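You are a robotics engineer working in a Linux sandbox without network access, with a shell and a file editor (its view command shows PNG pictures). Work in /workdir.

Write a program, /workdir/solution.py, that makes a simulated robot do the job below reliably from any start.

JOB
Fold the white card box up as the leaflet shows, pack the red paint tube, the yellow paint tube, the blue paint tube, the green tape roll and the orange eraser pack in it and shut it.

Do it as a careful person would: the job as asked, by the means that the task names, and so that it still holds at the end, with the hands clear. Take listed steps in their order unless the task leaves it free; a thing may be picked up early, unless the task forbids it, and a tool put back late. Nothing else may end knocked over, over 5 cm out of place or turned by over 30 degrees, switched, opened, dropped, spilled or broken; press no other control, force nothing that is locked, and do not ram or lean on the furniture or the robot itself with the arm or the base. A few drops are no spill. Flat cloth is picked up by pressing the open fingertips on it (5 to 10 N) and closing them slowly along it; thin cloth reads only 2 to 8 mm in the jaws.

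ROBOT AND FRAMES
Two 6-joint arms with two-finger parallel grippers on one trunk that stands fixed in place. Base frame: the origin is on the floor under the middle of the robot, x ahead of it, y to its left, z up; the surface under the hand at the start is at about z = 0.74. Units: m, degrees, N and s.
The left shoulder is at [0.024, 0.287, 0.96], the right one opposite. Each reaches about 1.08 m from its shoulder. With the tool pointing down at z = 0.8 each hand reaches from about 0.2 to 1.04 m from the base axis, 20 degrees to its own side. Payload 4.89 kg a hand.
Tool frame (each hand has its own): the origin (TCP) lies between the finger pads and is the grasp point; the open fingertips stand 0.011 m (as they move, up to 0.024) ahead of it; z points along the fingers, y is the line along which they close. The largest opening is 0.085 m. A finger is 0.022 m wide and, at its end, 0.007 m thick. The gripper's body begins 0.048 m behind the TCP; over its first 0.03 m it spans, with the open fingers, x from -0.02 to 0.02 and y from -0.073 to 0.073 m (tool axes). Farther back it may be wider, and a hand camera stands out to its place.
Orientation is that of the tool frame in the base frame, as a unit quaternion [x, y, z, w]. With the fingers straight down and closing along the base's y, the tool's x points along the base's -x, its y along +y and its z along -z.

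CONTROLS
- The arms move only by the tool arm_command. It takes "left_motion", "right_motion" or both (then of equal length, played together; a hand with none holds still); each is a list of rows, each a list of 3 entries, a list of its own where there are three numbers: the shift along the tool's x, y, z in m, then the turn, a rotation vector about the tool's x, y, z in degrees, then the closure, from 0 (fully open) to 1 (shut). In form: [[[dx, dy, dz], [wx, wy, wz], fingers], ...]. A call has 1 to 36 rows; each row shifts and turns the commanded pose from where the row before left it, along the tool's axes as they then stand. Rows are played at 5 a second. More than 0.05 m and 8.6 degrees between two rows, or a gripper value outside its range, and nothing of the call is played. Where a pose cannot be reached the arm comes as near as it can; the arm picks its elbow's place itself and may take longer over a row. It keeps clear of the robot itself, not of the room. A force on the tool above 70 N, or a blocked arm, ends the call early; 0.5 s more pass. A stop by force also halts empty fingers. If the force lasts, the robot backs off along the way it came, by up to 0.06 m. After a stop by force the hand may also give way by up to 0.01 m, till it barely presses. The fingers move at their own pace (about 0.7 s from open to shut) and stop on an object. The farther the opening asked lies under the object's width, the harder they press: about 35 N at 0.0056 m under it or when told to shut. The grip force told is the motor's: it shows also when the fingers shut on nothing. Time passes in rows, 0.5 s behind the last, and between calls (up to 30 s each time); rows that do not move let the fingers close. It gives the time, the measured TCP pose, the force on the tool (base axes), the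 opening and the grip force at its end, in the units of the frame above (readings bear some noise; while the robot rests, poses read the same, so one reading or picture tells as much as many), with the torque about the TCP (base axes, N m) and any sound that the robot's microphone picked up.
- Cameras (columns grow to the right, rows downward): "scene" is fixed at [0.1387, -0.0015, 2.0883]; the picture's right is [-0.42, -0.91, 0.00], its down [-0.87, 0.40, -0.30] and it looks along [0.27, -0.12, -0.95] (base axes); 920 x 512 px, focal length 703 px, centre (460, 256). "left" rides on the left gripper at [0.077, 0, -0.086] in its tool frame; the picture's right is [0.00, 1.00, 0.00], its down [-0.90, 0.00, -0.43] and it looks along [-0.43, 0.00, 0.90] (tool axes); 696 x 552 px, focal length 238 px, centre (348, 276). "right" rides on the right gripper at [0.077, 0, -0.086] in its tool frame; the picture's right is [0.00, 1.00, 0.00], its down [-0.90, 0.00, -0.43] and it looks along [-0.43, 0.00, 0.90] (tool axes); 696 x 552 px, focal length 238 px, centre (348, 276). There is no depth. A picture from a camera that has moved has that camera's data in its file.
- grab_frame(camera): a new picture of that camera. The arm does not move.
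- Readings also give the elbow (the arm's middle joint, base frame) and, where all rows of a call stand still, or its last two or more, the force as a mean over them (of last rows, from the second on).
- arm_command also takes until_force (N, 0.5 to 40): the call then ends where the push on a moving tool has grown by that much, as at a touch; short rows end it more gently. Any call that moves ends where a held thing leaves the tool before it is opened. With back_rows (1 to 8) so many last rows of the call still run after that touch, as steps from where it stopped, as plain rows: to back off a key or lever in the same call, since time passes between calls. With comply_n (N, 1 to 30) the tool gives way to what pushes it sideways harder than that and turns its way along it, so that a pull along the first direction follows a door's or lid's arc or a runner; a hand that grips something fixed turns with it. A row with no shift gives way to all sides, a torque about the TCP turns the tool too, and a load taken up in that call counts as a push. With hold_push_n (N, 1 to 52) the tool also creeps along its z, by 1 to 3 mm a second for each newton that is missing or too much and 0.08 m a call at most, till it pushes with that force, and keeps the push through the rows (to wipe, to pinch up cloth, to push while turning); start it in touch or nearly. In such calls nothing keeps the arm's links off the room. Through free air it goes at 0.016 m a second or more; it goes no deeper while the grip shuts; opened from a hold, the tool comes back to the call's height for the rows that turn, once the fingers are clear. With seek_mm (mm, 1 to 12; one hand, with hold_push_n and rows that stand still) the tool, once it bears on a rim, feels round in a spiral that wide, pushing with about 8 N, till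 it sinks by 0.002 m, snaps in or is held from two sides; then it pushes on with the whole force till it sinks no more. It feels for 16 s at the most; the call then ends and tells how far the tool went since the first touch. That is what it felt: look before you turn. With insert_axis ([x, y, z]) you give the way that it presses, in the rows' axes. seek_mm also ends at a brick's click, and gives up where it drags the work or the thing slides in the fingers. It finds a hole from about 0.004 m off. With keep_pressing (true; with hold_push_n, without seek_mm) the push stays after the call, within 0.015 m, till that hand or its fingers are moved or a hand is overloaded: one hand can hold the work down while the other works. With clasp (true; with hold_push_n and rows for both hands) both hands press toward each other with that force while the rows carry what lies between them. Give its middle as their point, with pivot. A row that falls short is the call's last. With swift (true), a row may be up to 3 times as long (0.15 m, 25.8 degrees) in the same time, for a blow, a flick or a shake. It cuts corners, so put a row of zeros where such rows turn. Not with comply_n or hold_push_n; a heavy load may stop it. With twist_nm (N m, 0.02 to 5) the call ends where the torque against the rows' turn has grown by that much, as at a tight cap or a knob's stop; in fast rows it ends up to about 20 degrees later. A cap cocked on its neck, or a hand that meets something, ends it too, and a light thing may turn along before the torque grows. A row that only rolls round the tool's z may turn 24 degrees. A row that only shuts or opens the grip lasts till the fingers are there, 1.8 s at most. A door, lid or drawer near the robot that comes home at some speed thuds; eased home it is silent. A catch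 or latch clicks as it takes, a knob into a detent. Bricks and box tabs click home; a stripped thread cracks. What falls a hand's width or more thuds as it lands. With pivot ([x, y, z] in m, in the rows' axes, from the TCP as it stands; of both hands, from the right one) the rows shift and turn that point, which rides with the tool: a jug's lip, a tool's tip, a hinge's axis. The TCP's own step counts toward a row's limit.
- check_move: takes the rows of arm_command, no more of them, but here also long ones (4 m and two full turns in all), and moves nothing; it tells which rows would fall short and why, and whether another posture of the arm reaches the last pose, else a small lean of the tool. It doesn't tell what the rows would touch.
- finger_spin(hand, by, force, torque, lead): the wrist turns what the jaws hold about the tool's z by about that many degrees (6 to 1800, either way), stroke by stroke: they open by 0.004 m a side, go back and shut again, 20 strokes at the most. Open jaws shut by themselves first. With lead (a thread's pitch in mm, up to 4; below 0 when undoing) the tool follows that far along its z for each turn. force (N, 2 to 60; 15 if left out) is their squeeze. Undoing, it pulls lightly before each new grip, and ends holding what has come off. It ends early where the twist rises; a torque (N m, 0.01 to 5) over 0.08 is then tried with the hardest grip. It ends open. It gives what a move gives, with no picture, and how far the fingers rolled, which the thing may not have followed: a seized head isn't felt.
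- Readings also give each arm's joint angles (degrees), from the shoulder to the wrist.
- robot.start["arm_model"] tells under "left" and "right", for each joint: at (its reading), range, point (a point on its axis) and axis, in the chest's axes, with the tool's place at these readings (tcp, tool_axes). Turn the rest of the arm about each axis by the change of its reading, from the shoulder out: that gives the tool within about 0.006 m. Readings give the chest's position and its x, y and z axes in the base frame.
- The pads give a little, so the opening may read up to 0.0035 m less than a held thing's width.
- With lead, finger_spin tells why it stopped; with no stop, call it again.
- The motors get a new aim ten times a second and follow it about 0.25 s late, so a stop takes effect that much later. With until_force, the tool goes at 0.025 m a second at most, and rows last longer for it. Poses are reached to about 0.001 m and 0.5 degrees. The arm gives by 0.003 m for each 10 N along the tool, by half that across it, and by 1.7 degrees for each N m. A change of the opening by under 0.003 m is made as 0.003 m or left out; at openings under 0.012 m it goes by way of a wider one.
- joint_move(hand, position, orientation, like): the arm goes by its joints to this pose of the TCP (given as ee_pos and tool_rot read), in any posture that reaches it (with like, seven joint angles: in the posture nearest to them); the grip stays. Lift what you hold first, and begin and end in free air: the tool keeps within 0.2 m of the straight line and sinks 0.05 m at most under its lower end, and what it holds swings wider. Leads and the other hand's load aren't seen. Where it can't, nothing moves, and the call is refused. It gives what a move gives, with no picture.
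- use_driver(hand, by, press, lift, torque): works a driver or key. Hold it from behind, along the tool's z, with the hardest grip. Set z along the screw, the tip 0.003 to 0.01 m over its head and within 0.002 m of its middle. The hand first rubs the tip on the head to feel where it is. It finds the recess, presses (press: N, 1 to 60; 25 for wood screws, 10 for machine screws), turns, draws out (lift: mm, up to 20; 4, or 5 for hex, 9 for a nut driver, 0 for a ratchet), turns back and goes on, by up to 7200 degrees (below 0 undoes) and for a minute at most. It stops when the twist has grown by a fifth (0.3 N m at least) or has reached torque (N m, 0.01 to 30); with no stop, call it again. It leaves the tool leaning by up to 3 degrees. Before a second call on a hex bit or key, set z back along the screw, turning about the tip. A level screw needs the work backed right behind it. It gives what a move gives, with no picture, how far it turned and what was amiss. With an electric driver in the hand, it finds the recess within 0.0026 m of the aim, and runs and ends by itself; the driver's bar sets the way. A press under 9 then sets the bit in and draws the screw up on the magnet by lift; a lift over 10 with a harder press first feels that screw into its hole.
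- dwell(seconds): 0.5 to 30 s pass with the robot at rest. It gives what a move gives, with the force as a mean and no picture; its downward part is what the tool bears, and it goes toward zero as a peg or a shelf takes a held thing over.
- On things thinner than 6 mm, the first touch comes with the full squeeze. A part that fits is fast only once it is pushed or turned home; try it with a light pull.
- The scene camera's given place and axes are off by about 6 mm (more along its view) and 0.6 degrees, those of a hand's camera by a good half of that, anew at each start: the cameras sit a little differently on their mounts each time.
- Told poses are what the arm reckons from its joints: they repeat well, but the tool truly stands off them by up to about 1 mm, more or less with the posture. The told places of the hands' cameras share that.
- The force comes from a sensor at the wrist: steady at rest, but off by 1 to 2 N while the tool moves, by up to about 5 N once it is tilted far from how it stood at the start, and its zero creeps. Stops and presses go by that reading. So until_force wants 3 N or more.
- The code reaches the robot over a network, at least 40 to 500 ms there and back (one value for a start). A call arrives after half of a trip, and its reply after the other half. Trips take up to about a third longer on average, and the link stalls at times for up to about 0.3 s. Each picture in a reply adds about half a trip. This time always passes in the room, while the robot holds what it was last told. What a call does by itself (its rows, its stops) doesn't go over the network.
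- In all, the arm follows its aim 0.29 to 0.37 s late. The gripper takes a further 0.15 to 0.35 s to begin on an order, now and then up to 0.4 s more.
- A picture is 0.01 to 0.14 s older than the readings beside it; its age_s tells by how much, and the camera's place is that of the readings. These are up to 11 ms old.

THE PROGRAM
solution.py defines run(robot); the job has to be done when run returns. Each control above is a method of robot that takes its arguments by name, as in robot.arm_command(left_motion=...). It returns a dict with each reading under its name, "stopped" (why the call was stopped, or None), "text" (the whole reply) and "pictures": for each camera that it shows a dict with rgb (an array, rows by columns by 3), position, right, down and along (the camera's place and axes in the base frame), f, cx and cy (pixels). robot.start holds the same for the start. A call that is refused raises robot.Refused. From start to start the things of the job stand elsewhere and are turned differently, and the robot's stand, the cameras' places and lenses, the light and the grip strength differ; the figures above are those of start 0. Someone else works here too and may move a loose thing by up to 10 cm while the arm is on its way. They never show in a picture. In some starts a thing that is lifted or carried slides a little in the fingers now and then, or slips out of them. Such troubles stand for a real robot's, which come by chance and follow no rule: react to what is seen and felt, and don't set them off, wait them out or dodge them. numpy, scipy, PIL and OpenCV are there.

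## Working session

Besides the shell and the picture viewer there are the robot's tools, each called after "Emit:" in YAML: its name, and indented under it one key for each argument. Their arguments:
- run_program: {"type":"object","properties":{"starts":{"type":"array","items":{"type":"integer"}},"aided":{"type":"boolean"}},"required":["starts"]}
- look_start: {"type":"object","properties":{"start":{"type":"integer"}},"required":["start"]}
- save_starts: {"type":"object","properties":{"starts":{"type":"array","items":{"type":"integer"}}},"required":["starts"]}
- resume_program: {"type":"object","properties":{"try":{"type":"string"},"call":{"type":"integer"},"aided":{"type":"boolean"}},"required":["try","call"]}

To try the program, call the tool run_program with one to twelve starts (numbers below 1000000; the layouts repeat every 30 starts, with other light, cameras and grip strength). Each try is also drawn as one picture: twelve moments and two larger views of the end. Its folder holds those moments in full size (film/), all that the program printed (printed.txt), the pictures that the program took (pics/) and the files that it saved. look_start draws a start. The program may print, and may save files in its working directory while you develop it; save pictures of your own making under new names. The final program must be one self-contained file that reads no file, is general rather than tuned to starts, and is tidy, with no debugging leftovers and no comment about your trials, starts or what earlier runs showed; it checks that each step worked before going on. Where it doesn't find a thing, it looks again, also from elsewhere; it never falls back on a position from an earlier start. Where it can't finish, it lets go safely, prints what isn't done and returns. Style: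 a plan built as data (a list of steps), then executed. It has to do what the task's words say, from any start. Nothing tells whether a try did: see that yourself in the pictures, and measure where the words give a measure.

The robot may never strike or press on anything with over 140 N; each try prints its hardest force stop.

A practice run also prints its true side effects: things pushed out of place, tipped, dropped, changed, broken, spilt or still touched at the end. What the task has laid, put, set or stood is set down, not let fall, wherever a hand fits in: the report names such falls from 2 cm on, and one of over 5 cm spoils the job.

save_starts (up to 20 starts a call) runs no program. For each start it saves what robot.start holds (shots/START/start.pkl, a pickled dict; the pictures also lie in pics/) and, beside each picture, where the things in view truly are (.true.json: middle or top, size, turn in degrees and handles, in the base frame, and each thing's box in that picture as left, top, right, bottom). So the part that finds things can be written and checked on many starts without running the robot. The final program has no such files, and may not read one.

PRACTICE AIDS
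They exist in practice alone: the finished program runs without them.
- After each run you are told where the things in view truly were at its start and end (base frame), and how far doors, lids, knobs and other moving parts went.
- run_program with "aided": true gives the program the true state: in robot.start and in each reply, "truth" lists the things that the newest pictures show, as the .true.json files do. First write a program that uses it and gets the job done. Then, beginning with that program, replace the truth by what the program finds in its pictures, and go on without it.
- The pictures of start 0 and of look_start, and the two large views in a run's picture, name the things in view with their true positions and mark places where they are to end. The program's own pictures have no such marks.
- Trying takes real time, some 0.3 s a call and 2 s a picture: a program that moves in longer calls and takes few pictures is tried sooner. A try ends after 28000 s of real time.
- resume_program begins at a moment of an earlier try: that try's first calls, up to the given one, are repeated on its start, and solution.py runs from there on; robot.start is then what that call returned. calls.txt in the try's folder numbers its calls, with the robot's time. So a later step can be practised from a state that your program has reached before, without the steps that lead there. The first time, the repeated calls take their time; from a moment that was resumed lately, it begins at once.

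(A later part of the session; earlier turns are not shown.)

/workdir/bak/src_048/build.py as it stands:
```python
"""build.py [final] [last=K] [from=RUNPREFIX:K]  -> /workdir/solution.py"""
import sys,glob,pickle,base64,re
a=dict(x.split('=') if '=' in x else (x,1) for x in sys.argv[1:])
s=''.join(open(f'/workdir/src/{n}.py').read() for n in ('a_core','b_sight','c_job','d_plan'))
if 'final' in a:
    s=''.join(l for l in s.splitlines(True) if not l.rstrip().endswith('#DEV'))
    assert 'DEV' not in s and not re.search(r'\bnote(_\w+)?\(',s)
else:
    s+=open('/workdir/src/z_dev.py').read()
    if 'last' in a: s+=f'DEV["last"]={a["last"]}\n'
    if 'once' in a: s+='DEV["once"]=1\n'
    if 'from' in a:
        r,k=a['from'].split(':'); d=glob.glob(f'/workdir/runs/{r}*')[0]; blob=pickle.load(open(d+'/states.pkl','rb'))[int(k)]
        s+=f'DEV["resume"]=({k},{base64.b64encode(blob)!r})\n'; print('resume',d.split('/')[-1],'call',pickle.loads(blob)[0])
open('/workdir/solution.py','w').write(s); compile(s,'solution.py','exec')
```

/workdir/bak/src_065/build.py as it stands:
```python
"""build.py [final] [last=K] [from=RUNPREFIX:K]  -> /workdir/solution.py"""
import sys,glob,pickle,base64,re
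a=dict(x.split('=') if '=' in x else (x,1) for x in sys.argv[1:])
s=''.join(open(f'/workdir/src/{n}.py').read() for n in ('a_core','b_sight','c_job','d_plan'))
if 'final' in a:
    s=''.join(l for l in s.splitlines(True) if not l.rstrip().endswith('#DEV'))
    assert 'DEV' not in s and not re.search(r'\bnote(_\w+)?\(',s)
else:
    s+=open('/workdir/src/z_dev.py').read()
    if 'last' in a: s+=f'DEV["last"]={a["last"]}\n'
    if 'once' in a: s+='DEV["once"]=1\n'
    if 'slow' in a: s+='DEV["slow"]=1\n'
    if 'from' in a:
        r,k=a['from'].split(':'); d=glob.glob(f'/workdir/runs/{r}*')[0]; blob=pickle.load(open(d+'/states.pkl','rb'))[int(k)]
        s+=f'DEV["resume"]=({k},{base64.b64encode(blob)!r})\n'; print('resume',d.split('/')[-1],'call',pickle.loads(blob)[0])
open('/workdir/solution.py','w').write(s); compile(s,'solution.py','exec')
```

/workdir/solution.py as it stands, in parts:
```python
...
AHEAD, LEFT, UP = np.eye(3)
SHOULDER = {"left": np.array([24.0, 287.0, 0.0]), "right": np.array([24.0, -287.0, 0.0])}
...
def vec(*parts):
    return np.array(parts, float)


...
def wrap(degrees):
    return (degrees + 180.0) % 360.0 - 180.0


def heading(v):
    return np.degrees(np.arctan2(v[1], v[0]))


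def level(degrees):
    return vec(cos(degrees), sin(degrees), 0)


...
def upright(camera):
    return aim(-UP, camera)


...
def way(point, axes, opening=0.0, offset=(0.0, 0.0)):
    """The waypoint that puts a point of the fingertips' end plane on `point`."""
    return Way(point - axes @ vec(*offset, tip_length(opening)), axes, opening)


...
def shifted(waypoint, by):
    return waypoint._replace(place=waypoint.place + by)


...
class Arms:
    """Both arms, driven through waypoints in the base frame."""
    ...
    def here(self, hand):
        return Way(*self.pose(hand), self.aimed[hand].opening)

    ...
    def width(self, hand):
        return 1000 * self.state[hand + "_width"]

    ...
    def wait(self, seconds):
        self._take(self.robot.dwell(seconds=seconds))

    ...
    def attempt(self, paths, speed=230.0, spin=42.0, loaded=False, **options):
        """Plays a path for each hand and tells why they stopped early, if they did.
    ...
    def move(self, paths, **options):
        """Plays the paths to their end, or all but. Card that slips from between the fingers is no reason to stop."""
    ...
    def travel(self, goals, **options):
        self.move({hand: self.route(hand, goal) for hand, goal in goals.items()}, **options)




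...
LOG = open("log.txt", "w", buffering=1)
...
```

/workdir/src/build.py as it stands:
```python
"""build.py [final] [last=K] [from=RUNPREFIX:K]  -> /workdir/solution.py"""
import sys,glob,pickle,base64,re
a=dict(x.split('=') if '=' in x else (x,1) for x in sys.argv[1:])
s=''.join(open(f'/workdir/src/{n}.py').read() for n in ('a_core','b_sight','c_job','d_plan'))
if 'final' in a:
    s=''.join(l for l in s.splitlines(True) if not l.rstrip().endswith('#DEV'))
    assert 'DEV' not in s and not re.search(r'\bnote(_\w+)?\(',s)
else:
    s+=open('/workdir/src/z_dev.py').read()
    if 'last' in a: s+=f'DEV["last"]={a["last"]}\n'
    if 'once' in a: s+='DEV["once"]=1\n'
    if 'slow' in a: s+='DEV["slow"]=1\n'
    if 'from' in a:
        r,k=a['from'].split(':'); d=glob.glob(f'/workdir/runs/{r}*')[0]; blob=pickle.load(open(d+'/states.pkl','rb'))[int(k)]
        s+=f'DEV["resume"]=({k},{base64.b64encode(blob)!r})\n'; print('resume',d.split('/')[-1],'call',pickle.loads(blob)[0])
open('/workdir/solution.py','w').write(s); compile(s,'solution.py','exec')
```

```bash
cd /workdir; cat runs/075_*/log.txt
```

```text
['stopped', 'text', 'every row is in reach', 'truth', 'pictures']
['stopped', 'text', 'taken', 'truth', 'pictures']
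still6 34.4 3.0:35.7/5 2.7:35.7/5 2.3:35.7/5 3.0:35.7/5 2.4:35.7/5 2.4:35.7/5 2.2:35.7/4 2.3:35.7/6 2.9!:36.0/4 2.5:36.0/5 2.5:36.0/5 2.4:36.0/4 2.7:36.0/5 2.4:36.0/5 2.5:36.0/5 2.6:35.7/5
still14 34.4 3.5:35.7/4 3.5:35.7/4 3.5:36.0/4 3.5:36.0/5 3.5:36.0/5 3.4:36.0/4 3.5:35.7/4 3.5:35.7/4 3.5:35.7/5 3.5:35.7/5 3.5:36.0/5 3.5:36.0/4 3.5:35.7/5 3.5:36.0/6 3.5:36.0/5 3.5:35.7/5
moving14 34.4 3.5:36.0/4 3.5:36.0/6 3.5:36.0/5 3.5:36.0/5 3.5:36.0/5 3.5:36.0/5 3.5:36.0/5 3.4:36.0/5 3.5:36.0/5 3.5:36.0/5 3.5:36.0/5 3.5:36.0/6 3.5:36.0/5 3.5:36.0/6 3.5:36.0/5 3.0!:36.0/4
still6 33.8 2.0:35.7/6 1.9:35.7/7 1.9:35.7/10 1.9:35.7/10 1.9:35.7/10 1.9:35.7/9 1.9:35.7/11 1.9:35.7/10 1.9:35.7/9 1.9:35.7/9 1.9:35.7/9 1.9:35.7/9 1.9:35.7/10 1.9:35.7/10 1.9:35.7/9 1.8:35.7/9
still14 33.8 3.5:35.7/9 3.5:35.7/9 3.5:35.7/10 3.5:35.7/10 3.5:35.7/10 3.5:35.7/10 3.5:35.7/9 3.5:35.7/9 3.4:35.7/10 3.5:35.7/9 3.5:35.7/10 3.5:35.7/10 3.5:35.7/10 3.5:35.7/10 3.5:35.7/9 3.5:35.7/10
moving14 33.8 3.5:35.7/9 3.5:35.7/9 3.5:35.7/9 3.5:35.7/9 3.5:35.7/10 3.5:35.7/10 3.5:35.7/9 3.5:35.7/10 3.5:35.7/10 3.5:35.7/9 3.5:35.7/9 3.4:35.7/10 3.5:35.7/9 3.5:35.7/10 3.5:35.7/9 3.5:35.7/10
still14 33.3 3.5:35.7/11 3.5:35.7/10 3.5:35.7/10 3.5:35.7/10 3.5:35.7/11 3.5:35.7/11 3.5:35.7/12 3.5:35.7/10 3.5:35.7/10 3.5:35.7/10 3.5:35.7/10 3.5:35.7/11 3.5:35.7/10 3.5:35.7/10 3.5:35.7/10 3.5:35.7/11
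still14 32.8 3.5:35.7/14 3.5:35.7/13 3.5:35.7/13 3.5:35.7/13 3.5:35.7/13 3.5:35.7/13 3.5:35.7/14 3.5:35.7/14 3.5:35.7/13 3.5:35.7/13 3.5:35.7/13 3.5:35.7/13 3.4:35.7/14 3.4:35.7/13 3.5:35.7/13 3.5:35.7/13
poll 0.00:0.0/0 0.00:0.0/0 0.00:0.0/0 0.00:0.0/0 0.00:0.0/0 0.00:0.0/0 0.00:0.0/0 0.00:0.0/0 0.00:0.0/0 0.00:0.0/0 0.00:0.0/0 0.00:0.0/0 0.00:0.0/0 0.00:0.0/0
poll 0.00:0.0/0 0.00:0.0/0 0.00:0.0/0 0.00:0.0/0 0.00:0.0/0 0.00:0.0/0 0.00:0.0/0 0.00:0.0/0 0.00:0.0/0 0.00:0.0/0 0.00:0.0/0 0.00:0.0/0 0.00:0.0/0 0.00:0.0/0
poll 0.00:0.0/0 0.00:0.0/0 0.00:0.0/0 0.00:0.0/0 0.00:0.0/0 0.00:0.0/0 0.00:0.0/0 0.00:0.0/0 0.00:0.0/0 0.00:0.0/0 0.00:0.0/0 0.00:0.0/0 0.00:0.0/0 0.00:0.0/0
poll 0.00:0.0/0 0.00:0.0/0 0.00:0.0/0 0.00:0.0/0 0.00:0.0/0 0.00:0.0/0 0.00:0.0/0 0.00:0.0/0 0.00:0.0/0 0.00:0.0/0 0.00:0.0/0 0.00:0.0/0 0.00:0.0/0 0.00:0.0/0
poll 0.00:0.0/0 0.00:0.0/0 0.00:0.0/0 0.00:0.0/0 0.00:0.0/0 0.00:0.0/0 0.00:0.0/0 0.00:0.0/0 0.00:0.0/0 0.00:0.0/0 0.00:0.0/0 0.00:0.0/0 0.00:0.0/0 0.00:0.0/0
poll 0.00:0.0/0 0.00:0.0/0 0.00:0.0/0 0.00:0.0/0 0.00:0.0/0 0.00:0.0/0 0.00:0.0/0 0.00:0.0/0 0.00:0.0/0 0.00:0.0/0 0.00:0.0/0 0.00:0.0/0 0.00:0.0/0 0.00:0.0/0
poll 0.00:0.0/0 0.00:0.0/0 0.00:0.0/0 0.00:0.0/0 0.00:0.0/0 0.00:0.0/0 0.00:0.0/0 0.00:0.0/0 0.00:0.0/0 0.00:0.0/0 0.00:0.0/0 0.00:0.0/0 0.00:0.0/0 0.00:0.0/0
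poll 0.00:0.0/0 0.00:0.0/0 0.00:0.0/0 0.00:0.0/0 0.00:0.0/0 0.00:0.0/0 0.00:0.0/0 0.00:0.0/0 0.00:0.0/0 0.00:0.0/0 0.00:0.0/0 0.00:0.0/0 0.00:0.0/0 0.00:0.0/0
```

```bash
cd /workdir; python3 src/build.py >/dev/null; cat >> solution.py <<'E'

def run(robot):
    arms = Arms(robot); h = "left"
    T = {t["name"]: t for t in robot.start["truth"]}
    def goto(name, w):
        for again in range(3):
            for k in range(3):
                t = T[name]; p = vec(t["centre"][0] * 1000, t["centre"][1] * 1000, 740)
                home = heading(SHOULDER[h] - p)
                yaw = min((t["yaw"], t["yaw"] + 180), key=lambda y: abs(wrap(y - home)))
                over = lambda z, o=w: way(p + z * UP, upright(level(yaw)), o)
                arms.travel({h: over((120, 60, 30)[k])})
                T.update({t["name"]: t for t in arms.state["truth"]})
            arms.move({h: [over(4.5)]}, speed=50); arms.wait(1)
            T.update({t["name"]: t for t in arms.state["truth"]})
            if np.linalg.norm(1000 * np.array(T[name]["centre"][:2]) - p[:2]) < 4: break
            arms.move({h: [over(120)]})
        return arms.here(h)
    for name, ask in (("red paint tube", 21.0), ("yellow paint tube", 20.4), ("blue paint tube", 21.7)):
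        g = goto(name, 49); out = []
        for _ in range(24):
            s = arms.attempt({h: [g._replace(opening=ask)] * 10})
            out.append("%s%.1f/%.0f" % ("!" if s else "", arms.width(h), arms.state[h + "_finger_force"]))
            f = arms.state[h + "_finger_force"]
            arms.attempt({h: [g] * 3})
            if s or f < 1 or f > 20: break
        print(name[:3], ask, *out, file=LOG)
        arms.attempt({h: [g, shifted(g, 120 * UP)]})
        T.update({t["name"]: t for t in arms.state["truth"]})
E
cp solution.py dev/x_grip5.py
```

```text
(no output)
```

Emit:
run_program:
  starts: [36,19,48,31]
  aided: true

```text
start 36: the program ran to its end; ended at 150 s after 78 calls; force stops 0; side effects: kit yellow broken; kit blue broken; picture: runs/076_start36/film.png
truly, at the start (base frame, m): white card box middle [0.495, 0.14, 0.741], turned -104.0 degrees; red paint tube middle [0.381, 0.356, 0.75], turned -67.0 degrees; white card box inside top [0.497, 0.14, 0.743], turned -104.0 degrees; yellow paint tube middle [0.682, 0.32, 0.75], turned -71.0 degrees; blue paint tube middle [0.601, 0.427, 0.75], turned 3.0 degrees; green tape roll middle [0.359, -0.057, 0.749], turned 152.0 degrees; orange eraser pack middle [0.449, -0.129, 0.749], turned -76.0 degrees; brass post bar middle [0.592, 0.512, 0.778], turned -90.0 degrees; white card box right back ear middle [0.556, 0.003, 0.741], turned to 0.0 degrees (shut 90.0, open 0.0); white card box right lid wing middle [0.646, -0.008, 0.741], turned to 0.0 degrees (shut 90.0, open 0.0); leather washer middle [0.535, 0.512, 0.758], turned 90.0 degrees; white card box right side middle [0.467, 0.025, 0.741], turned to 0.0 degrees (shut 90.0, open 0.0); leather washer middle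 [0.485, 0.512, 0.758], turned 90.0 degrees; white card box lid middle [0.669, 0.099, 0.741], turned to -0.0 degrees (shut 90.0, open 0.0); white card box back wall middle [0.584, 0.119, 0.741], turned to -0.0 degrees (shut 90.0, open 0.0); fittings board middle [0.495, 0.512, 0.749], turned -90.0 degrees
truly, at the end (base frame, m): white card box middle [0.495, 0.14, 0.741], turned -104.0 degrees; red paint tube middle [0.382, 0.355, 0.75], turned -65.0 degrees; white card box inside top [0.497, 0.14, 0.743], turned -104.0 degrees; yellow paint tube middle [0.681, 0.32, 0.75], turned -71.0 degrees; blue paint tube middle [0.601, 0.427, 0.75], turned 2.0 degrees; green tape roll middle [0.359, -0.057, 0.749], turned 152.0 degrees; orange eraser pack middle [0.449, -0.129, 0.749], turned -76.0 degrees; brass post bar middle [0.592, 0.512, 0.778], turned -90.0 degrees; leather washer middle [0.535, 0.512, 0.758], turned 90.0 degrees; leather washer middle [0.485, 0.512, 0.758], turned 90.0 degrees; fittings board middle [0.495, 0.512, 0.749], turned -90.0 degrees; brass thumb nut middle [0.435, 0.512, 0.754], turned 90.0 degrees; white card box left side middle [0.523, 0.256, 0.741], turned to 0.0 degrees (shut 90.0, open 0.0); white card box right back ear middle [0.556, 0.003, 0.741], turned to 0.0 degrees (shut 90.0, open 0.0); white card box left back ear middle [0.612, 0.235, 0.741], turned to 0.0 degrees (shut 90.0, open 0.0); white card box right lid wing middle [0.646, -0.008, 0.741], turned to 0.0 degrees (shut 90.0, open 0.0)
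truly, parts that move: white card box right back ear turns from 90 (shut) to 0 (open) degrees: 0 at the start, 0 to 0 on the way, 0 at the end; white card box right lid wing turns from 90 (shut) to 0 (open) degrees: 0 at the start, 0 to 0 on the way, 0 at the end; white card box right side turns from 90 (shut) to 0 (open) degrees: 0 at the start, 0 to 0 on the way, 0 at the end; white card box lid turns from 90 (shut) to 0 (open) degrees: -0 at the start, -0 to -0 on the way, -0 at the end; white card box back wall turns from 90 (shut) to 0 (open) degrees: -0 at the start, -0 to -0 on the way, -0 at the end; white card box left front ear turns from 90 (shut) to 0 (open) degrees: -0 at the start, -0 to -0 on the way, -0 at the end; white card box left side turns from 90 (shut) to 0 (open) degrees: 0 at the start, 0 to 0 on the way, 0 at the end; white card box inner wall turns from 90 (shut) to 0 (open) degrees: 0 at the start, 0 to 0 on the way, 0 at the end

start 19: the program ran to its end; ended at 375 s after 162 calls; force stops 0; side effects: none; picture: runs/076_start19/film.png
truly, at the start (base frame, m): white card box middle [0.466, 0.011, 0.741], turned -90.0 degrees; red paint tube middle [0.434, 0.276, 0.75], turned -10.0 degrees; white card box inside top [0.468, 0.011, 0.743], turned -90.0 degrees; yellow paint tube middle [0.552, 0.228, 0.75], turned 53.0 degrees; blue paint tube middle [0.672, 0.232, 0.75], turned -8.0 degrees; green tape roll middle [0.529, -0.261, 0.749], turned 114.0 degrees; orange eraser pack middle [0.444, -0.219, 0.749], turned 91.0 degrees; white card box right back ear middle [0.556, -0.109, 0.741], turned to 0.0 degrees (shut 90.0, open 0.0); white card box right side middle [0.465, -0.108, 0.741], turned to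 0.0 degrees (shut 90.0, open 0.0); leather washer middle [0.485, 0.412, 0.758], turned 90.0 degrees; white card box right lid wing middle [0.646, -0.099, 0.741], turned to 0.0 degrees (shut 90.0, open 0.0); leather washer middle [0.535, 0.412, 0.758], turned 90.0 degrees; brass thumb nut middle [0.435, 0.412, 0.754], turned 90.0 degrees; brass post bar middle [0.592, 0.412, 0.778], turned -90.0 degrees; fittings board middle [0.495, 0.412, 0.749], turned -90.0 degrees; white card box right front ear middle [0.371, -0.108, 0.741], turned to -0.0 degrees (shut 90.0, open 0.0)
truly, at the end (base frame, m): white card box middle [0.466, 0.011, 0.741], turned -90.0 degrees; red paint tube middle [0.437, 0.275, 0.75], turned -12.0 degrees; white card box inside top [0.468, 0.011, 0.743], turned -90.0 degrees; yellow paint tube middle [0.552, 0.227, 0.75], turned 53.0 degrees; blue paint tube middle [0.676, 0.232, 0.75], turned -8.0 degrees; green tape roll middle [0.529, -0.261, 0.749], turned 114.0 degrees; orange eraser pack middle [0.444, -0.219, 0.749], turned 91.0 degrees; white card box left lid wing middle [0.648, 0.119, 0.741], turned to 0.0 degrees (shut 90.0, open 0.0); white card box left back ear middle [0.558, 0.129, 0.741], turned to 0.0 degrees (shut 90.0, open 0.0); brass post bar middle [0.592, 0.412, 0.778], turned -90.0 degrees; leather washer middle [0.535, 0.412, 0.758], turned 90.0 degrees; white card box lid middle [0.644, 0.01, 0.741], turned to -0.0 degrees (shut 90.0, open 0.0); white card box lid flap middle [0.726, 0.01, 0.741], turned to 0.0 degrees (shut 90.0, open 0.0); white card box left side middle [0.467, 0.13, 0.741], turned to 0.0 degrees (shut 90.0, open 0.0); leather washer middle [0.485, 0.412, 0.758], turned 90.0 degrees; fittings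 board middle [0.495, 0.412, 0.749], turned -90.0 degrees
truly, parts that move: white card box right back ear turns from 90 (shut) to 0 (open) degrees: 0 at the start, 0 to 0 on the way, 0 at the end; white card box right side turns from 90 (shut) to 0 (open) degrees: 0 at the start, 0 to 0 on the way, 0 at the end; white card box right lid wing turns from 90 (shut) to 0 (open) degrees: 0 at the start, 0 to 0 on the way, 0 at the end; white card box right front ear turns from 90 (shut) to 0 (open) degrees: -0 at the start, -0 to -0 on the way, -0 at the end; white card box left side turns from 90 (shut) to 0 (open) degrees: 0 at the start, 0 to 0 on the way, 0 at the end; white card box left front ear turns from 90 (shut) to 0 (open) degrees: -0 at the start, -0 to -0 on the way, -0 at the end; white card box left back ear turns from 90 (shut) to 0 (open) degrees: 0 at the start, 0 to 0 on the way, 0 at the end; white card box left lid wing turns from 90 (shut) to 0 (open) degrees: 0 at the start, 0 to 0 on the way, 0 at the end

start 48: the program ran to its end; ended at 349 s after 162 calls; force stops 0; side effects: kit yellow broken; picture: runs/076_start48/film.png
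truly, at the start (base frame, m): white card box middle [0.659, -0.042, 0.741], turned -113.0 degrees; red paint tube middle [0.527, 0.179, 0.75], turned 23.0 degrees; white card box inside top [0.66, -0.043, 0.743], turned -113.0 degrees; yellow paint tube middle [0.683, 0.21, 0.75], turned 74.0 degrees; blue paint tube middle [0.773, 0.2, 0.75], turned 169.0 degrees; green tape roll middle [0.564, -0.215, 0.749], turned -93.0 degrees; orange eraser pack middle [0.751, -0.286, 0.749], turned -172.0 degrees; leather washer middle [0.635, 0.362, 0.758], turned 90.0 degrees; leather washer middle [0.685, 0.362, 0.758], turned 90.0 degrees; brass post bar middle [0.742, 0.362, 0.778], turned -90.0 degrees; fittings board middle [0.645, 0.362, 0.749], turned -90.0 degrees; brass thumb nut middle [0.585, 0.362, 0.754], turned 90.0 degrees; brass thumb nut middle [0.535, 0.362, 0.754], turned 90.0 degrees; red journal section middle [0.699, 0.505, 0.756], turned -90.0 degrees; purple journal section middle [0.611, 0.505, 0.756], turned -90.0 degrees; drying rest middle [0.655, 0.505, 0.747], turned -90.0 degrees
truly, at the end (base frame, m): white card box middle [0.659, -0.042, 0.741], turned -113.0 degrees; red paint tube middle [0.53, 0.179, 0.75], turned 22.0 degrees; white card box inside top [0.66, -0.043, 0.743], turned -113.0 degrees; yellow paint tube middle [0.684, 0.209, 0.75], turned 72.0 degrees; blue paint tube middle [0.773, 0.2, 0.75], turned 170.0 degrees; green tape roll middle [0.564, -0.215, 0.749], turned -93.0 degrees; orange eraser pack middle [0.751, -0.286, 0.749], turned -172.0 degrees; brass post bar middle [0.742, 0.362, 0.778], turned -90.0 degrees; white card box left side middle [0.705, 0.068, 0.741], turned to 0.0 degrees (shut 90.0, open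 0.0); white card box left back ear middle [0.789, 0.032, 0.741], turned to 0.0 degrees (shut 90.0, open 0.0); leather washer middle [0.685, 0.362, 0.758], turned 90.0 degrees; white card box left front ear middle [0.617, 0.104, 0.741], turned to -0.0 degrees (shut 90.0, open 0.0); leather washer middle [0.635, 0.362, 0.758], turned 90.0 degrees; fittings board middle [0.645, 0.362, 0.749], turned -90.0 degrees; white card box left lid wing middle [0.868, -0.011, 0.741], turned to 0.0 degrees (shut 90.0, open 0.0); brass thumb nut middle [0.585, 0.362, 0.754], turned 90.0 degrees
truly, parts that move: white card box left front ear turns from 90 (shut) to 0 (open) degrees: -0 at the start, -0 to -0 on the way, -0 at the end; white card box inner wall turns from 90 (shut) to 0 (open) degrees: 0 at the start, 0 to 0 on the way, 0 at the end; white card box wall top turns from 90 (shut) to 0 (open) degrees: -0 at the start, -0 to -0 on the way, -0 at the end; white card box front wall turns from 90 (shut) to 0 (open) degrees: -0 at the start, -0 to -0 on the way, -0 at the end; white card box left side turns from 90 (shut) to 0 (open) degrees: 0 at the start, 0 to 0 on the way, 0 at the end; white card box left back ear turns from 90 (shut) to 0 (open) degrees: 0 at the start, 0 to 0 on the way, 0 at the end; white card box left lid wing turns from 90 (shut) to 0 (open) degrees: 0 at the start, 0 to 0 on the way, 0 at the end

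start 31: the program ran to its end; ended at 332 s after 162 calls; force stops 0; side effects: none; picture: runs/076_start31/film.png
truly, at the start (base frame, m): white card box middle [0.63, -0.017, 0.741], turned -91.0 degrees; red paint tube middle [0.558, 0.167, 0.75], turned -161.0 degrees; white card box inside top [0.631, -0.017, 0.743], turned -91.0 degrees; yellow paint tube middle [0.579, 0.262, 0.75], turned 31.0 degrees; blue paint tube middle [0.79, 0.311, 0.75], turned 148.0 degrees; green tape roll middle [0.501, -0.303, 0.749], turned -47.0 degrees; orange eraser pack middle [0.605, -0.234, 0.749], turned 153.0 degrees; brass post bar middle [0.692, 0.412, 0.778], turned -90.0 degrees; leather washer middle [0.635, 0.412, 0.758], turned 90.0 degrees; leather washer middle [0.585, 0.412, 0.758], turned 90.0 degrees; fittings board middle [0.595, 0.412, 0.749], turned -90.0 degrees; brass thumb nut middle [0.535, 0.412, 0.754], turned 90.0 degrees; white card box right front ear middle [0.534, -0.135, 0.741], turned to -0.0 degrees (shut 90.0, open 0.0); white card box right side middle [0.628, -0.136, 0.741], turned to 0.0 degrees (shut 90.0, open 0.0); white card box left back ear middle [0.722, 0.101, 0.741], turned to 0.0 degrees (shut 90.0, open 0.0); white card box left side middle [0.631, 0.102, 0.741], turned to 0.0 degrees (shut 90.0, open 0.0)
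truly, at the end (base frame, m): white card box middle [0.63, -0.017, 0.741], turned -91.0 degrees; red paint tube middle [0.553, 0.166, 0.75], turned -160.0 degrees; white card box inside top [0.631, -0.017, 0.743], turned -91.0 degrees; yellow paint tube middle [0.581, 0.264, 0.75], turned 32.0 degrees; blue paint tube middle [0.787, 0.314, 0.75], turned 148.0 degrees; green tape roll middle [0.501, -0.303, 0.749], turned -47.0 degrees; orange eraser pack middle [0.605, -0.234, 0.749], turned 153.0 degrees; brass post bar middle [0.692, 0.412, 0.778], turned -90.0 degrees; leather washer middle [0.635, 0.412, 0.758], turned 90.0 degrees; fittings board middle [0.595, 0.412, 0.749], turned -90.0 degrees; leather washer middle [0.585, 0.412, 0.758], turned 90.0 degrees; white card box left back ear middle [0.722, 0.101, 0.741], turned to 0.0 degrees (shut 90.0, open 0.0); white card box left lid wing middle [0.812, 0.09, 0.741], turned to 0.0 degrees (shut 90.0, open 0.0); pink journal section middle [0.737, 0.555, 0.756], turned -90.0 degrees; white card box left side middle [0.631, 0.102, 0.741], turned to 0.0 degrees (shut 90.0, open 0.0); brass thumb nut middle [0.535, 0.412, 0.754], turned 90.0 degrees
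truly, parts that move: white card box right front ear turns from 90 (shut) to 0 (open) degrees: -0 at the start, -0 to -0 on the way, -0 at the end; white card box right side turns from 90 (shut) to 0 (open) degrees: 0 at the start, 0 to 0 on the way, 0 at the end; white card box left back ear turns from 90 (shut) to 0 (open) degrees: 0 at the start, 0 to 0 on the way, 0 at the end; white card box left side turns from 90 (shut) to 0 (open) degrees: 0 at the start, 0 to 0 on the way, 0 at the end; white card box left front ear turns from 90 (shut) to 0 (open) degrees: -0 at the start, -0 to -0 on the way, -0 at the end; white card box front wall turns from 90 (shut) to 0 (open) degrees: -0 at the start, -0 to -0 on the way, -0 at the end; white card box wall top turns from 90 (shut) to 0 (open) degrees: -0 at the start, -0 to -0 on the way, -0 at the end; white card box inner wall turns from 90 (shut) to 0 (open) degrees: 0 at the start, 0 to 0 on the way, 0 at the end
```

```bash
cd /workdir; for d in runs/076_*; do echo $d; cat $d/log.txt; done
```

```text
runs/076_start19
red 21.0 23.9/12 23.9/12 23.9/12 23.9/12 23.9/12 23.9/12 23.9/12 23.9/12 23.9/13 23.9/13 23.9/12 23.9/12 24.3/13 23.9/12 24.3/12 23.9/12 23.9/12 24.3/12 24.3/12 23.9/14 23.9/8 23.9/9 23.9/12 23.9/9
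yel 20.4 23.9/12 23.6/12 23.6/12 23.6/12 23.6/9 23.6/12 23.6/8 23.6/8 23.6/12 23.6/12 23.6/9 23.6/9 23.6/12 23.6/12 23.6/8 23.6/9 23.6/9 23.6/8 23.6/9 23.6/9 23.6/9 23.6/8 23.6/8 23.6/8
blu 21.7 24.7/11 24.7/13 24.3/14 24.3/8 24.3/9 24.3/9 24.3/9 24.7/9 24.7/12 24.7/9 24.7/9 24.7/11 24.7/12 24.7/12 24.7/12 24.7/11 24.7/12 24.7/9 24.7/9 24.7/12 24.7/9 24.7/12 24.7/12 24.7/12
runs/076_start31
red 21.0 25.2/7 24.8/8 24.8/6 24.8/6 24.8/6 24.8/6 24.8/6 24.8/5 24.8/6 24.8/6 24.8/6 24.8/6 24.8/7 24.8/6 24.8/8 24.8/7 24.8/6 24.8/6 24.8/6 24.8/6 24.8/8 24.8/7 24.8/8 24.8/7
yel 20.4 24.8/9 24.8/8 24.8/8 24.8/8 25.2/8 25.2/8 25.2/8 25.2/9 25.2/9 25.2/9 25.2/9 25.2/8 24.8/8 25.2/9 24.8/8 25.2/9 25.2/9 25.2/9 24.8/8 25.2/8 25.2/9 25.2/9 25.2/8 25.2/8
blu 21.7 25.2/6 25.2/6 25.2/6 25.2/6 25.2/6 25.2/5 25.2/6 25.2/6 25.2/7 25.2/6 25.2/6 25.2/7 25.2/7 25.2/6 25.2/6 25.2/6 25.2/6 25.6/6 25.6/6 25.6/6 25.6/6 25.6/6 25.6/6 25.6/7
runs/076_start36
red 21.0 23.1/8 23.1/9 23.1/9 23.1/9 23.1/9 23.1/9 23.1/9 23.1/8 23.1/9 23.1/9 23.1/9 23.1/9 23.1/8 23.1/9 23.1/9 23.1/8 23.1/10 23.1/9 23.1/9 23.7/9 23.7/9 23.7/9 23.7/8 23.1/7
yel 20.4 22.5/6 22.5/4 !25.2/2
blu 21.7 23.7/6 23.7/4 !21.9/0
runs/076_start48
red 21.0 23.6/9 23.6/8 23.6/7 23.6/7 23.6/7 23.6/6 23.6/6 23.6/6 23.6/9 23.6/8 23.6/9 23.6/8 23.6/9 23.6/9 23.6/9 23.6/9 23.6/9 23.6/8 23.6/9 23.6/9 23.6/9 23.6/9 23.6/8 23.6/9
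yel 20.4 22.4/7 22.4/7 22.4/6 22.4/8 22.4/7 22.4/8 22.4/7 22.4/8 22.4/7 22.4/5 22.4/7 22.4/6 22.4/6 22.4/7 22.4/7 22.4/7 22.4/8 22.4/7 22.4/4 22.4/6 22.4/7 22.4/6 22.4/7 22.4/6
blu 21.7 23.9/10 24.3/6 24.3/6 24.3/9 23.9/9 23.9/7 23.9/7 23.9/9 23.9/8 23.9/10 23.9/7 23.9/8 23.9/8 23.9/8 23.9/7 23.9/7 23.6/6 23.6/7 23.6/7 23.9/8 23.9/7 23.9/8 23.9/8 23.9/8
```

```bash
cd /workdir; python3 src/build.py >/dev/null; cat >> solution.py <<'E'

def run(robot):
    arms = Arms(robot); h = "left"
    T = {t["name"]: t for t in robot.start["truth"]}
    def goto(name, w, along=0):
        for again in range(3):
            for k in range(3):
                t = T[name]; p = vec(t["centre"][0] * 1000, t["centre"][1] * 1000, 740)
                home = heading(SHOULDER[h] - p)
                yaw = min((t["yaw"], t["yaw"] + 180), key=lambda y: abs(wrap(y - home)))
                over = lambda z, o=w: way(p + along * level(t["yaw"]) + z * UP, upright(level(yaw)), o)
                arms.travel({h: over((120, 60, 30)[k])})
                T.update({t["name"]: t for t in arms.state["truth"]})
            arms.move({h: [over(4.5)]}, speed=50); arms.wait(1)
            T.update({t["name"]: t for t in arms.state["truth"]})
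            if np.linalg.norm(1000 * np.array(T[name]["centre"][:2]) - p[:2]) < 4: break
            arms.move({h: [over(120)]})
        return arms.here(h)
    rd = lambda s: "%s%.1f/%.0f" % ("!" if s else "", arms.width(h), arms.state[h + "_finger_force"])
    for name, pre, ask in (("red paint tube", 25.3, 21.7), ("blue paint tube", 25.8, 22.2)):
        g = goto(name, 49); out = []
        for _ in range(16):
            s = arms.attempt({h: [g._replace(opening=pre)] * 4}); a = rd(s)
            s = arms.attempt({h: [g._replace(opening=ask)] * 10})
            out.append(a + ">" + rd(s))
            f = arms.state[h + "_finger_force"]
            arms.attempt({h: [g] * 3})
            if s or f < 1 or f > 20: break
        print(name[:3], ask, *out, file=LOG)
        arms.attempt({h: [g, shifted(g, 120 * UP)]})
        T.update({t["name"]: t for t in arms.state["truth"]})
    name = "yellow paint tube"
    g = goto(name, 49, 43); out = []
    for ask in (25.3, 21.7, 18, 14, 10, 6, 0):
        s = arms.attempt({h: [g._replace(opening=ask)] * 6}); out.append("%g:%s" % (ask, rd(s)))
    robot.grab_frame(camera=h)
    s = arms.attempt({h: [shifted(g._replace(opening=0), 50 * UP)]}, speed=100); out.append(rd(s))
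    t = {t["name"]: t for t in arms.state["truth"]}.get(name)
    print("cap", *out, t and (t["foot_top_z"], t["tilt"]), file=LOG)
    arms.attempt({h: [g._replace(opening=0), g, g, g, g, shifted(g, 100 * UP)]}, speed=50)
E
cp solution.py dev/x_grip6.py
```

```text
(no output)
```

Emit:
run_program:
  starts: [36,48]
  aided: true

```text
start 36: the program ran to its end; ended at 131 s after 69 calls; force stops 0; side effects: kit red broken; kit yellow broken; kit blue broken; picture: runs/077_start36/film.png
truly, at the start (base frame, m): white card box middle [0.495, 0.14, 0.741], turned -104.0 degrees; red paint tube middle [0.381, 0.356, 0.75], turned -67.0 degrees; white card box inside top [0.497, 0.14, 0.743], turned -104.0 degrees; yellow paint tube middle [0.682, 0.32, 0.75], turned -71.0 degrees; blue paint tube middle [0.601, 0.427, 0.75], turned 3.0 degrees; green tape roll middle [0.359, -0.057, 0.749], turned 152.0 degrees; orange eraser pack middle [0.449, -0.129, 0.749], turned -76.0 degrees; brass post bar middle [0.592, 0.512, 0.778], turned -90.0 degrees; white card box right back ear middle [0.556, 0.003, 0.741], turned to 0.0 degrees (shut 90.0, open 0.0); white card box right lid wing middle [0.646, -0.008, 0.741], turned to 0.0 degrees (shut 90.0, open 0.0); leather washer middle [0.535, 0.512, 0.758], turned 90.0 degrees; white card box right side middle [0.467, 0.025, 0.741], turned to 0.0 degrees (shut 90.0, open 0.0); leather washer middle [0.485, 0.512, 0.758], turned 90.0 degrees; white card box lid middle [0.669, 0.099, 0.741], turned to -0.0 degrees (shut 90.0, open 0.0); white card box back wall middle [0.584, 0.119, 0.741], turned to -0.0 degrees (shut 90.0, open 0.0); fittings board middle [0.495, 0.512, 0.749], turned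 -90.0 degrees
truly, at the end (base frame, m): white card box middle [0.495, 0.14, 0.741], turned -104.0 degrees; red paint tube middle [0.381, 0.356, 0.75], turned -67.0 degrees; white card box inside top [0.497, 0.14, 0.743], turned -104.0 degrees; yellow paint tube middle [0.683, 0.321, 0.75], turned -71.0 degrees; blue paint tube middle [0.601, 0.427, 0.75], turned 4.0 degrees; green tape roll middle [0.359, -0.057, 0.749], turned 152.0 degrees; orange eraser pack middle [0.449, -0.129, 0.749], turned -76.0 degrees; white card box left lid wing middle [0.697, 0.204, 0.741], turned to 0.0 degrees (shut 90.0, open 0.0); white card box left back ear middle [0.612, 0.235, 0.741], turned to 0.0 degrees (shut 90.0, open 0.0); white card box left side middle [0.523, 0.256, 0.741], turned to 0.0 degrees (shut 90.0, open 0.0); white card box lid middle [0.669, 0.099, 0.741], turned to -0.0 degrees (shut 90.0, open 0.0); white card box back wall middle [0.584, 0.119, 0.741], turned to -0.0 degrees (shut 90.0, open 0.0); white card box lid flap middle [0.748, 0.08, 0.741], turned to 0.0 degrees (shut 90.0, open 0.0); white card box right back ear middle [0.556, 0.003, 0.741], turned to 0.0 degrees (shut 90.0, open 0.0); white card box right lid wing middle [0.646, -0.008, 0.741], turned to 0.0 degrees (shut 90.0, open 0.0); leaflet middle [0.927, 0.174, 0.873], turned -91.0 degrees
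truly, parts that move: white card box right back ear turns from 90 (shut) to 0 (open) degrees: 0 at the start, 0 to 0 on the way, 0 at the end; white card box right lid wing turns from 90 (shut) to 0 (open) degrees: 0 at the start, 0 to 0 on the way, 0 at the end; white card box right side turns from 90 (shut) to 0 (open) degrees: 0 at the start, 0 to 0 on the way, 0 at the end; white card box lid turns from 90 (shut) to 0 (open) degrees: -0 at the start, -0 to -0 on the way, -0 at the end; white card box back wall turns from 90 (shut) to 0 (open) degrees: -0 at the start, -0 to -0 on the way, -0 at the end; white card box left front ear turns from 90 (shut) to 0 (open) degrees: -0 at the start, -0 to -0 on the way, -0 at the end; white card box left side turns from 90 (shut) to 0 (open) degrees: 0 at the start, 0 to 0 on the way, 0 at the end; white card box inner wall turns from 90 (shut) to 0 (open) degrees: 0 at the start, 0 to 0 on the way, 0 at the end

start 48: the program ran to its end; ended at 222 s after 111 calls; force stops 0; side effects: kit red broken; kit yellow broken; picture: runs/077_start48/film.png
truly, at the start (base frame, m): white card box middle [0.659, -0.042, 0.741], turned -113.0 degrees; red paint tube middle [0.527, 0.179, 0.75], turned 23.0 degrees; white card box inside top [0.66, -0.043, 0.743], turned -113.0 degrees; yellow paint tube middle [0.683, 0.21, 0.75], turned 74.0 degrees; blue paint tube middle [0.773, 0.2, 0.75], turned 169.0 degrees; green tape roll middle [0.564, -0.215, 0.749], turned -93.0 degrees; orange eraser pack middle [0.751, -0.286, 0.749], turned -172.0 degrees; leather washer middle [0.635, 0.362, 0.758], turned 90.0 degrees; leather washer middle [0.685, 0.362, 0.758], turned 90.0 degrees; brass post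 bar middle [0.742, 0.362, 0.778], turned -90.0 degrees; fittings board middle [0.645, 0.362, 0.749], turned -90.0 degrees; brass thumb nut middle [0.585, 0.362, 0.754], turned 90.0 degrees; brass thumb nut middle [0.535, 0.362, 0.754], turned 90.0 degrees; red journal section middle [0.699, 0.505, 0.756], turned -90.0 degrees; purple journal section middle [0.611, 0.505, 0.756], turned -90.0 degrees; drying rest middle [0.655, 0.505, 0.747], turned -90.0 degrees
truly, at the end (base frame, m): white card box middle [0.659, -0.042, 0.741], turned -113.0 degrees; red paint tube middle [0.59, 0.255, 0.75], turned 30.0 degrees; white card box inside top [0.66, -0.043, 0.743], turned -113.0 degrees; yellow paint tube middle [0.683, 0.21, 0.75], turned 74.0 degrees; blue paint tube middle [0.772, 0.2, 0.75], turned 168.0 degrees; green tape roll middle [0.564, -0.215, 0.749], turned -93.0 degrees; orange eraser pack middle [0.751, -0.286, 0.749], turned -172.0 degrees; leather washer middle [0.685, 0.362, 0.758], turned 90.0 degrees; brass post bar middle [0.742, 0.362, 0.778], turned -90.0 degrees; leather washer middle [0.635, 0.362, 0.758], turned 90.0 degrees; fittings board middle [0.645, 0.362, 0.749], turned -90.0 degrees; brass thumb nut middle [0.585, 0.362, 0.754], turned 90.0 degrees; white card box left front ear middle [0.617, 0.104, 0.741], turned to -0.0 degrees (shut 90.0, open 0.0); white card box left side middle [0.705, 0.068, 0.741], turned to 0.0 degrees (shut 90.0, open 0.0); brass thumb nut middle [0.535, 0.362, 0.754], turned 90.0 degrees; white card box left back ear middle [0.789, 0.032, 0.741], turned to 0.0 degrees (shut 90.0, open 0.0)
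truly, parts that move: white card box left front ear turns from 90 (shut) to 0 (open) degrees: -0 at the start, -0 to -0 on the way, -0 at the end; white card box inner wall turns from 90 (shut) to 0 (open) degrees: 0 at the start, 0 to 0 on the way, 0 at the end; white card box wall top turns from 90 (shut) to 0 (open) degrees: -0 at the start, -0 to -0 on the way, -0 at the end; white card box front wall turns from 90 (shut) to 0 (open) degrees: -0 at the start, -0 to -0 on the way, -0 at the end; white card box left side turns from 90 (shut) to 0 (open) degrees: 0 at the start, 0 to 0 on the way, 0 at the end; white card box left back ear turns from 90 (shut) to 0 (open) degrees: 0 at the start, 0 to 0 on the way, 0 at the end; white card box left lid wing turns from 90 (shut) to 0 (open) degrees: 0 at the start, 0 to 0 on the way, 0 at the end
```

```bash
cd /workdir; for d in runs/077_*; do echo $d; cat $d/log.txt; done
```

```text
runs/077_start36
red 21.7 25.5/0>24.0/10 24.9/0>24.0/9 25.5/0>24.0/8 24.9/0>24.0/9 24.9/0>24.0/10 24.9/0>24.0/8 24.9/0>24.0/9 24.9/0>24.0/8 24.9/0>24.0/8 24.9/0>24.0/8 25.5/0>24.0/9 25.5/0>!22.8/0
blu 22.2 26.1/0>24.3/9 25.2/0>!26.4/1
cap 25.3:24.9/0 21.7:21.9/0 18:18.0/0 14:14.1/0 10:12.0/7 6:9.3/13 0:6.3/37 6.3/37 ([0.791, 0.81], 0)
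runs/077_start48
red 21.7 25.3/0>23.6/7 25.6/0>23.6/8 25.6/0>23.9/6 25.6/0>23.6/8 25.6/0>23.6/7 25.6/0>23.6/8 25.6/0>23.6/8 25.6/0>23.9/7 24.9/0>23.6/6 25.6/0>!21.7/0
blu 22.2 26.0/0>24.9/8 26.0/0>24.3/7 25.6/0>24.3/8 25.6/0>24.3/8 25.3/0>24.3/6 25.6/0>24.3/8 25.6/0>24.3/7 25.6/0>24.3/8 25.6/0>24.3/10 25.3/0>24.3/7 25.6/0>24.3/10 25.6/0>24.3/9 25.6/0>24.3/7 25.6/0>24.3/7 25.6/0>24.3/7 25.3/0>24.3/7
cap 25.3:25.6/0 21.7:21.7/0 18:17.7/0 14:13.7/0 10:12.0/12 6:12.0/12 0:8.4/22 8.4/21 ([0.79, 0.81], 0)
```

```bash
cd /workdir; tail -135 runs/075_start36/calls.txt | head -40 | tr '\n' ';'; echo; python3 - <<'E'
import glob, numpy as np
from PIL import Image
P=sorted(glob.glob('runs/075_start36/pics/*_right.png'), key=lambda p:int(p.split('/')[-1].split('_')[0]))
print(len(P), [p.split('/')[-1] for p in P[:6]])
P=P[-112:]
rows=[]
for p in P:
    a=np.array(Image.open(p).convert('RGB'))
    rows.append(a[400:406,200:500].mean(axis=0))
im=np.array(rows).astype(np.uint8)
im=np.concatenate([np.concatenate([im[k*14:(k+1)*14],np.full((1,300,3),255,np.uint8)]) for k in range(8)])
Image.fromarray(im).resize((1200,im.shape[0]*6),Image.NEAREST).save('pics/m.png')
E
```

```text
256 571.5 s arm_command;257 572.9 s arm_command;258 576.3 s arm_command;259 577.6 s arm_command;260 581.1 s arm_command;261 582.8 s arm_command;262 586.3 s arm_command;263 587.6 s arm_command;264 589.1 s arm_command;265 589.2 s grab_frame;266 589.4 s grab_frame;267 589.5 s grab_frame;268 589.7 s grab_frame;269 589.9 s grab_frame;270 590.0 s grab_frame;271 590.2 s grab_frame;272 590.4 s grab_frame;273 590.5 s grab_frame;274 590.7 s grab_frame;275 590.9 s grab_frame;276 591.0 s grab_frame;277 591.2 s grab_frame;278 591.4 s grab_frame;279 592.7 s arm_command;280 594.2 s arm_command;281 594.3 s grab_frame;282 594.5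 s grab_frame;283 594.6 s grab_frame;284 594.8 s grab_frame;285 594.9 s grab_frame;286 595.1 s grab_frame;287 595.3 s grab_frame;288 595.4 s grab_frame;289 595.6 s grab_frame;290 595.8 s grab_frame;291 595.9 s grab_frame;292 596.1 s grab_frame;293 596.2 s grab_frame;294 596.4 s grab_frame;295 597.8 s arm_command;
114 ['000_right.png', '007_right.png', '310_right.png', '311_right.png', '312_right.png', '313_right.png']
```

View /workdir/pics/m.png

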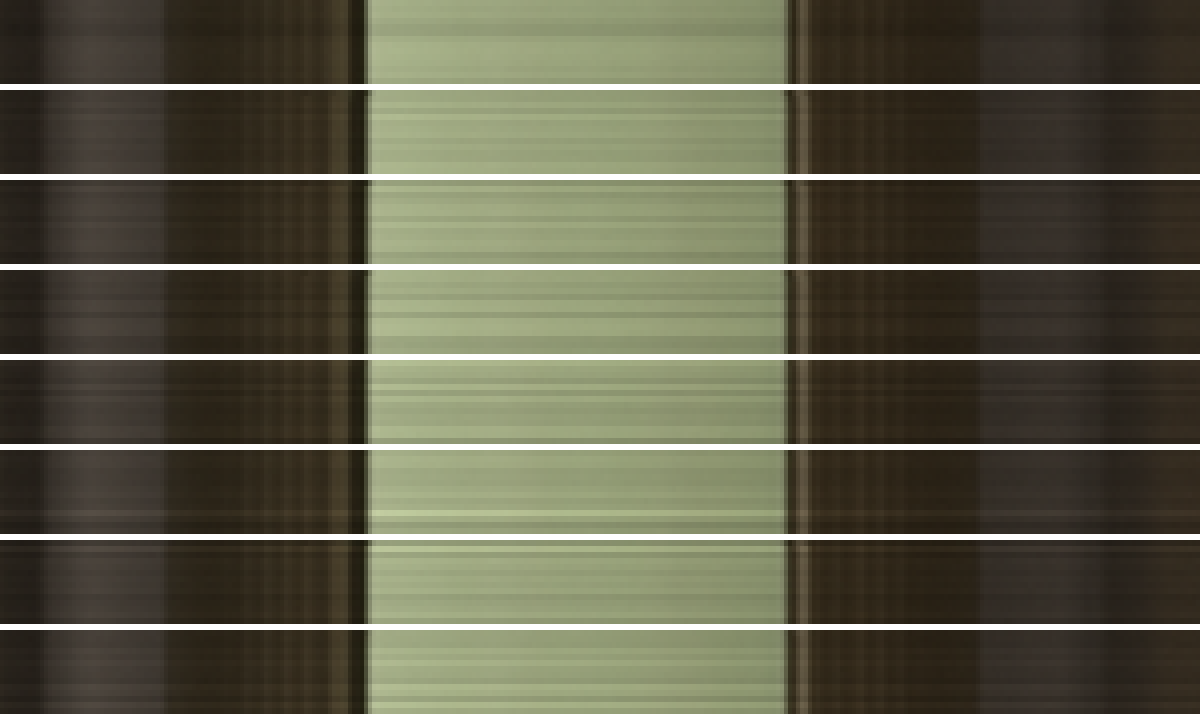

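```bash
cd /workdir; python3 src/build.py >/dev/null; cat >> solution.py <<'E'

def run(robot):
    arms = Arms(robot)
    T = {t["name"]: t for t in robot.start["truth"]}
    def goto(hand, name, w):
        for k in range(3):
            t = T[name]; p = vec(t["centre"][0] * 1000, t["centre"][1] * 1000, 740)
            home = heading(SHOULDER[hand] - p)
            yaw = min((t["yaw"], t["yaw"] + 180), key=lambda y: abs(wrap(y - home)))
            over = lambda h, o=w: way(p + h * UP, upright(level(yaw)), o)
            arms.travel({hand: over((120, 60, 30)[k])})
            T.update({t["name"]: t for t in arms.state["truth"]})
        arms.move({hand: [over(5)]}, speed=50)
        return arms.here(hand)
    h = "right"
    g = goto(h, "orange eraser pack", 56)
    lines = []
    for ask in [34.7] * 4 + [34.3] * 5 + [33] * 2:
        arms.attempt({h: [shifted(g, 8 * UP)] * 3})
        t0 = arms.state["time"]; s = arms.attempt({h: [g._replace(opening=ask)]}); out = ["%.2f" % (arms.state["time"] - t0), s and "!" or "", "%.1f/%.0f" % (arms.width(h), arms.state[h + "_finger_force"])]
        for _ in range(12):
            r = robot.grab_frame(camera=h)
            lines.append(r["pictures"][h]["rgb"][400:406, 200:500].mean(axis=0))
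        s = arms.attempt({h: [g._replace(opening=ask)] * 8})
        print(ask, *out, s and "!" or "", "%.1f/%.0f" % (arms.width(h), arms.state[h + "_finger_force"]), file=LOG)
        lines.append(np.full((300, 3), 255))
    np.save("lines.npy", np.array(lines))
    arms.attempt({h: [g] * 4 + [shifted(g, 60 * UP)]})
E
cp solution.py dev/x_grip7.py
```

```text
(no output)
```

Emit:
run_program:
  starts: [36]
  aided: true

```text
start 36: the program ran to its end; ended at 87 s after 170 calls; force stops 0; side effects: none; picture: runs/078_start36/film.png
truly, at the start (base frame, m): white card box middle [0.495, 0.14, 0.741], turned -104.0 degrees; red paint tube middle [0.381, 0.356, 0.75], turned -67.0 degrees; white card box inside top [0.497, 0.14, 0.743], turned -104.0 degrees; yellow paint tube middle [0.682, 0.32, 0.75], turned -71.0 degrees; blue paint tube middle [0.601, 0.427, 0.75], turned 3.0 degrees; green tape roll middle [0.359, -0.057, 0.749], turned 152.0 degrees; orange eraser pack middle [0.449, -0.129, 0.749], turned -76.0 degrees; brass post bar middle [0.592, 0.512, 0.778], turned -90.0 degrees; white card box right back ear middle [0.556, 0.003, 0.741], turned to 0.0 degrees (shut 90.0, open 0.0); white card box right lid wing middle [0.646, -0.008, 0.741], turned to 0.0 degrees (shut 90.0, open 0.0); leather washer middle [0.535, 0.512, 0.758], turned 90.0 degrees; white card box right side middle [0.467, 0.025, 0.741], turned to 0.0 degrees (shut 90.0, open 0.0); leather washer middle [0.485, 0.512, 0.758], turned 90.0 degrees; white card box lid middle [0.669, 0.099, 0.741], turned to -0.0 degrees (shut 90.0, open 0.0); white card box back wall middle [0.584, 0.119, 0.741], turned to -0.0 degrees (shut 90.0, open 0.0); fittings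 board middle [0.495, 0.512, 0.749], turned -90.0 degrees
truly, at the end (base frame, m): white card box middle [0.495, 0.14, 0.741], turned -104.0 degrees; red paint tube middle [0.381, 0.356, 0.75], turned -67.0 degrees; white card box inside top [0.497, 0.14, 0.743], turned -104.0 degrees; yellow paint tube middle [0.682, 0.32, 0.75], turned -71.0 degrees; blue paint tube middle [0.601, 0.427, 0.75], turned 3.0 degrees; green tape roll middle [0.359, -0.057, 0.749], turned 152.0 degrees; orange eraser pack middle [0.448, -0.127, 0.749], turned -76.0 degrees; white card box right side middle [0.467, 0.025, 0.741], turned to 0.0 degrees (shut 90.0, open 0.0); white card box right back ear middle [0.556, 0.003, 0.741], turned to 0.0 degrees (shut 90.0, open 0.0); white card box right front ear middle [0.376, 0.047, 0.741], turned to -0.0 degrees (shut 90.0, open 0.0); brass post bar middle [0.592, 0.512, 0.778], turned -90.0 degrees; white card box right lid wing middle [0.646, -0.008, 0.741], turned to 0.0 degrees (shut 90.0, open 0.0); leather washer middle [0.535, 0.512, 0.758], turned 90.0 degrees; leather washer middle [0.485, 0.512, 0.758], turned 90.0 degrees; fittings board middle [0.495, 0.512, 0.749], turned -90.0 degrees; white card box back wall middle [0.584, 0.119, 0.741], turned to -0.0 degrees (shut 90.0, open 0.0)
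truly, parts that move: white card box right back ear turns from 90 (shut) to 0 (open) degrees: 0 at the start, 0 to 0 on the way, 0 at the end; white card box right lid wing turns from 90 (shut) to 0 (open) degrees: 0 at the start, 0 to 0 on the way, 0 at the end; white card box right side turns from 90 (shut) to 0 (open) degrees: 0 at the start, 0 to 0 on the way, 0 at the end; white card box lid turns from 90 (shut) to 0 (open) degrees: -0 at the start, -0 to -0 on the way, -0 at the end; white card box back wall turns from 90 (shut) to 0 (open) degrees: -0 at the start, -0 to -0 on the way, -0 at the end; white card box right front ear turns from 90 (shut) to 0 (open) degrees: -0 at the start, -0 to -0 on the way, -0 at the end
```

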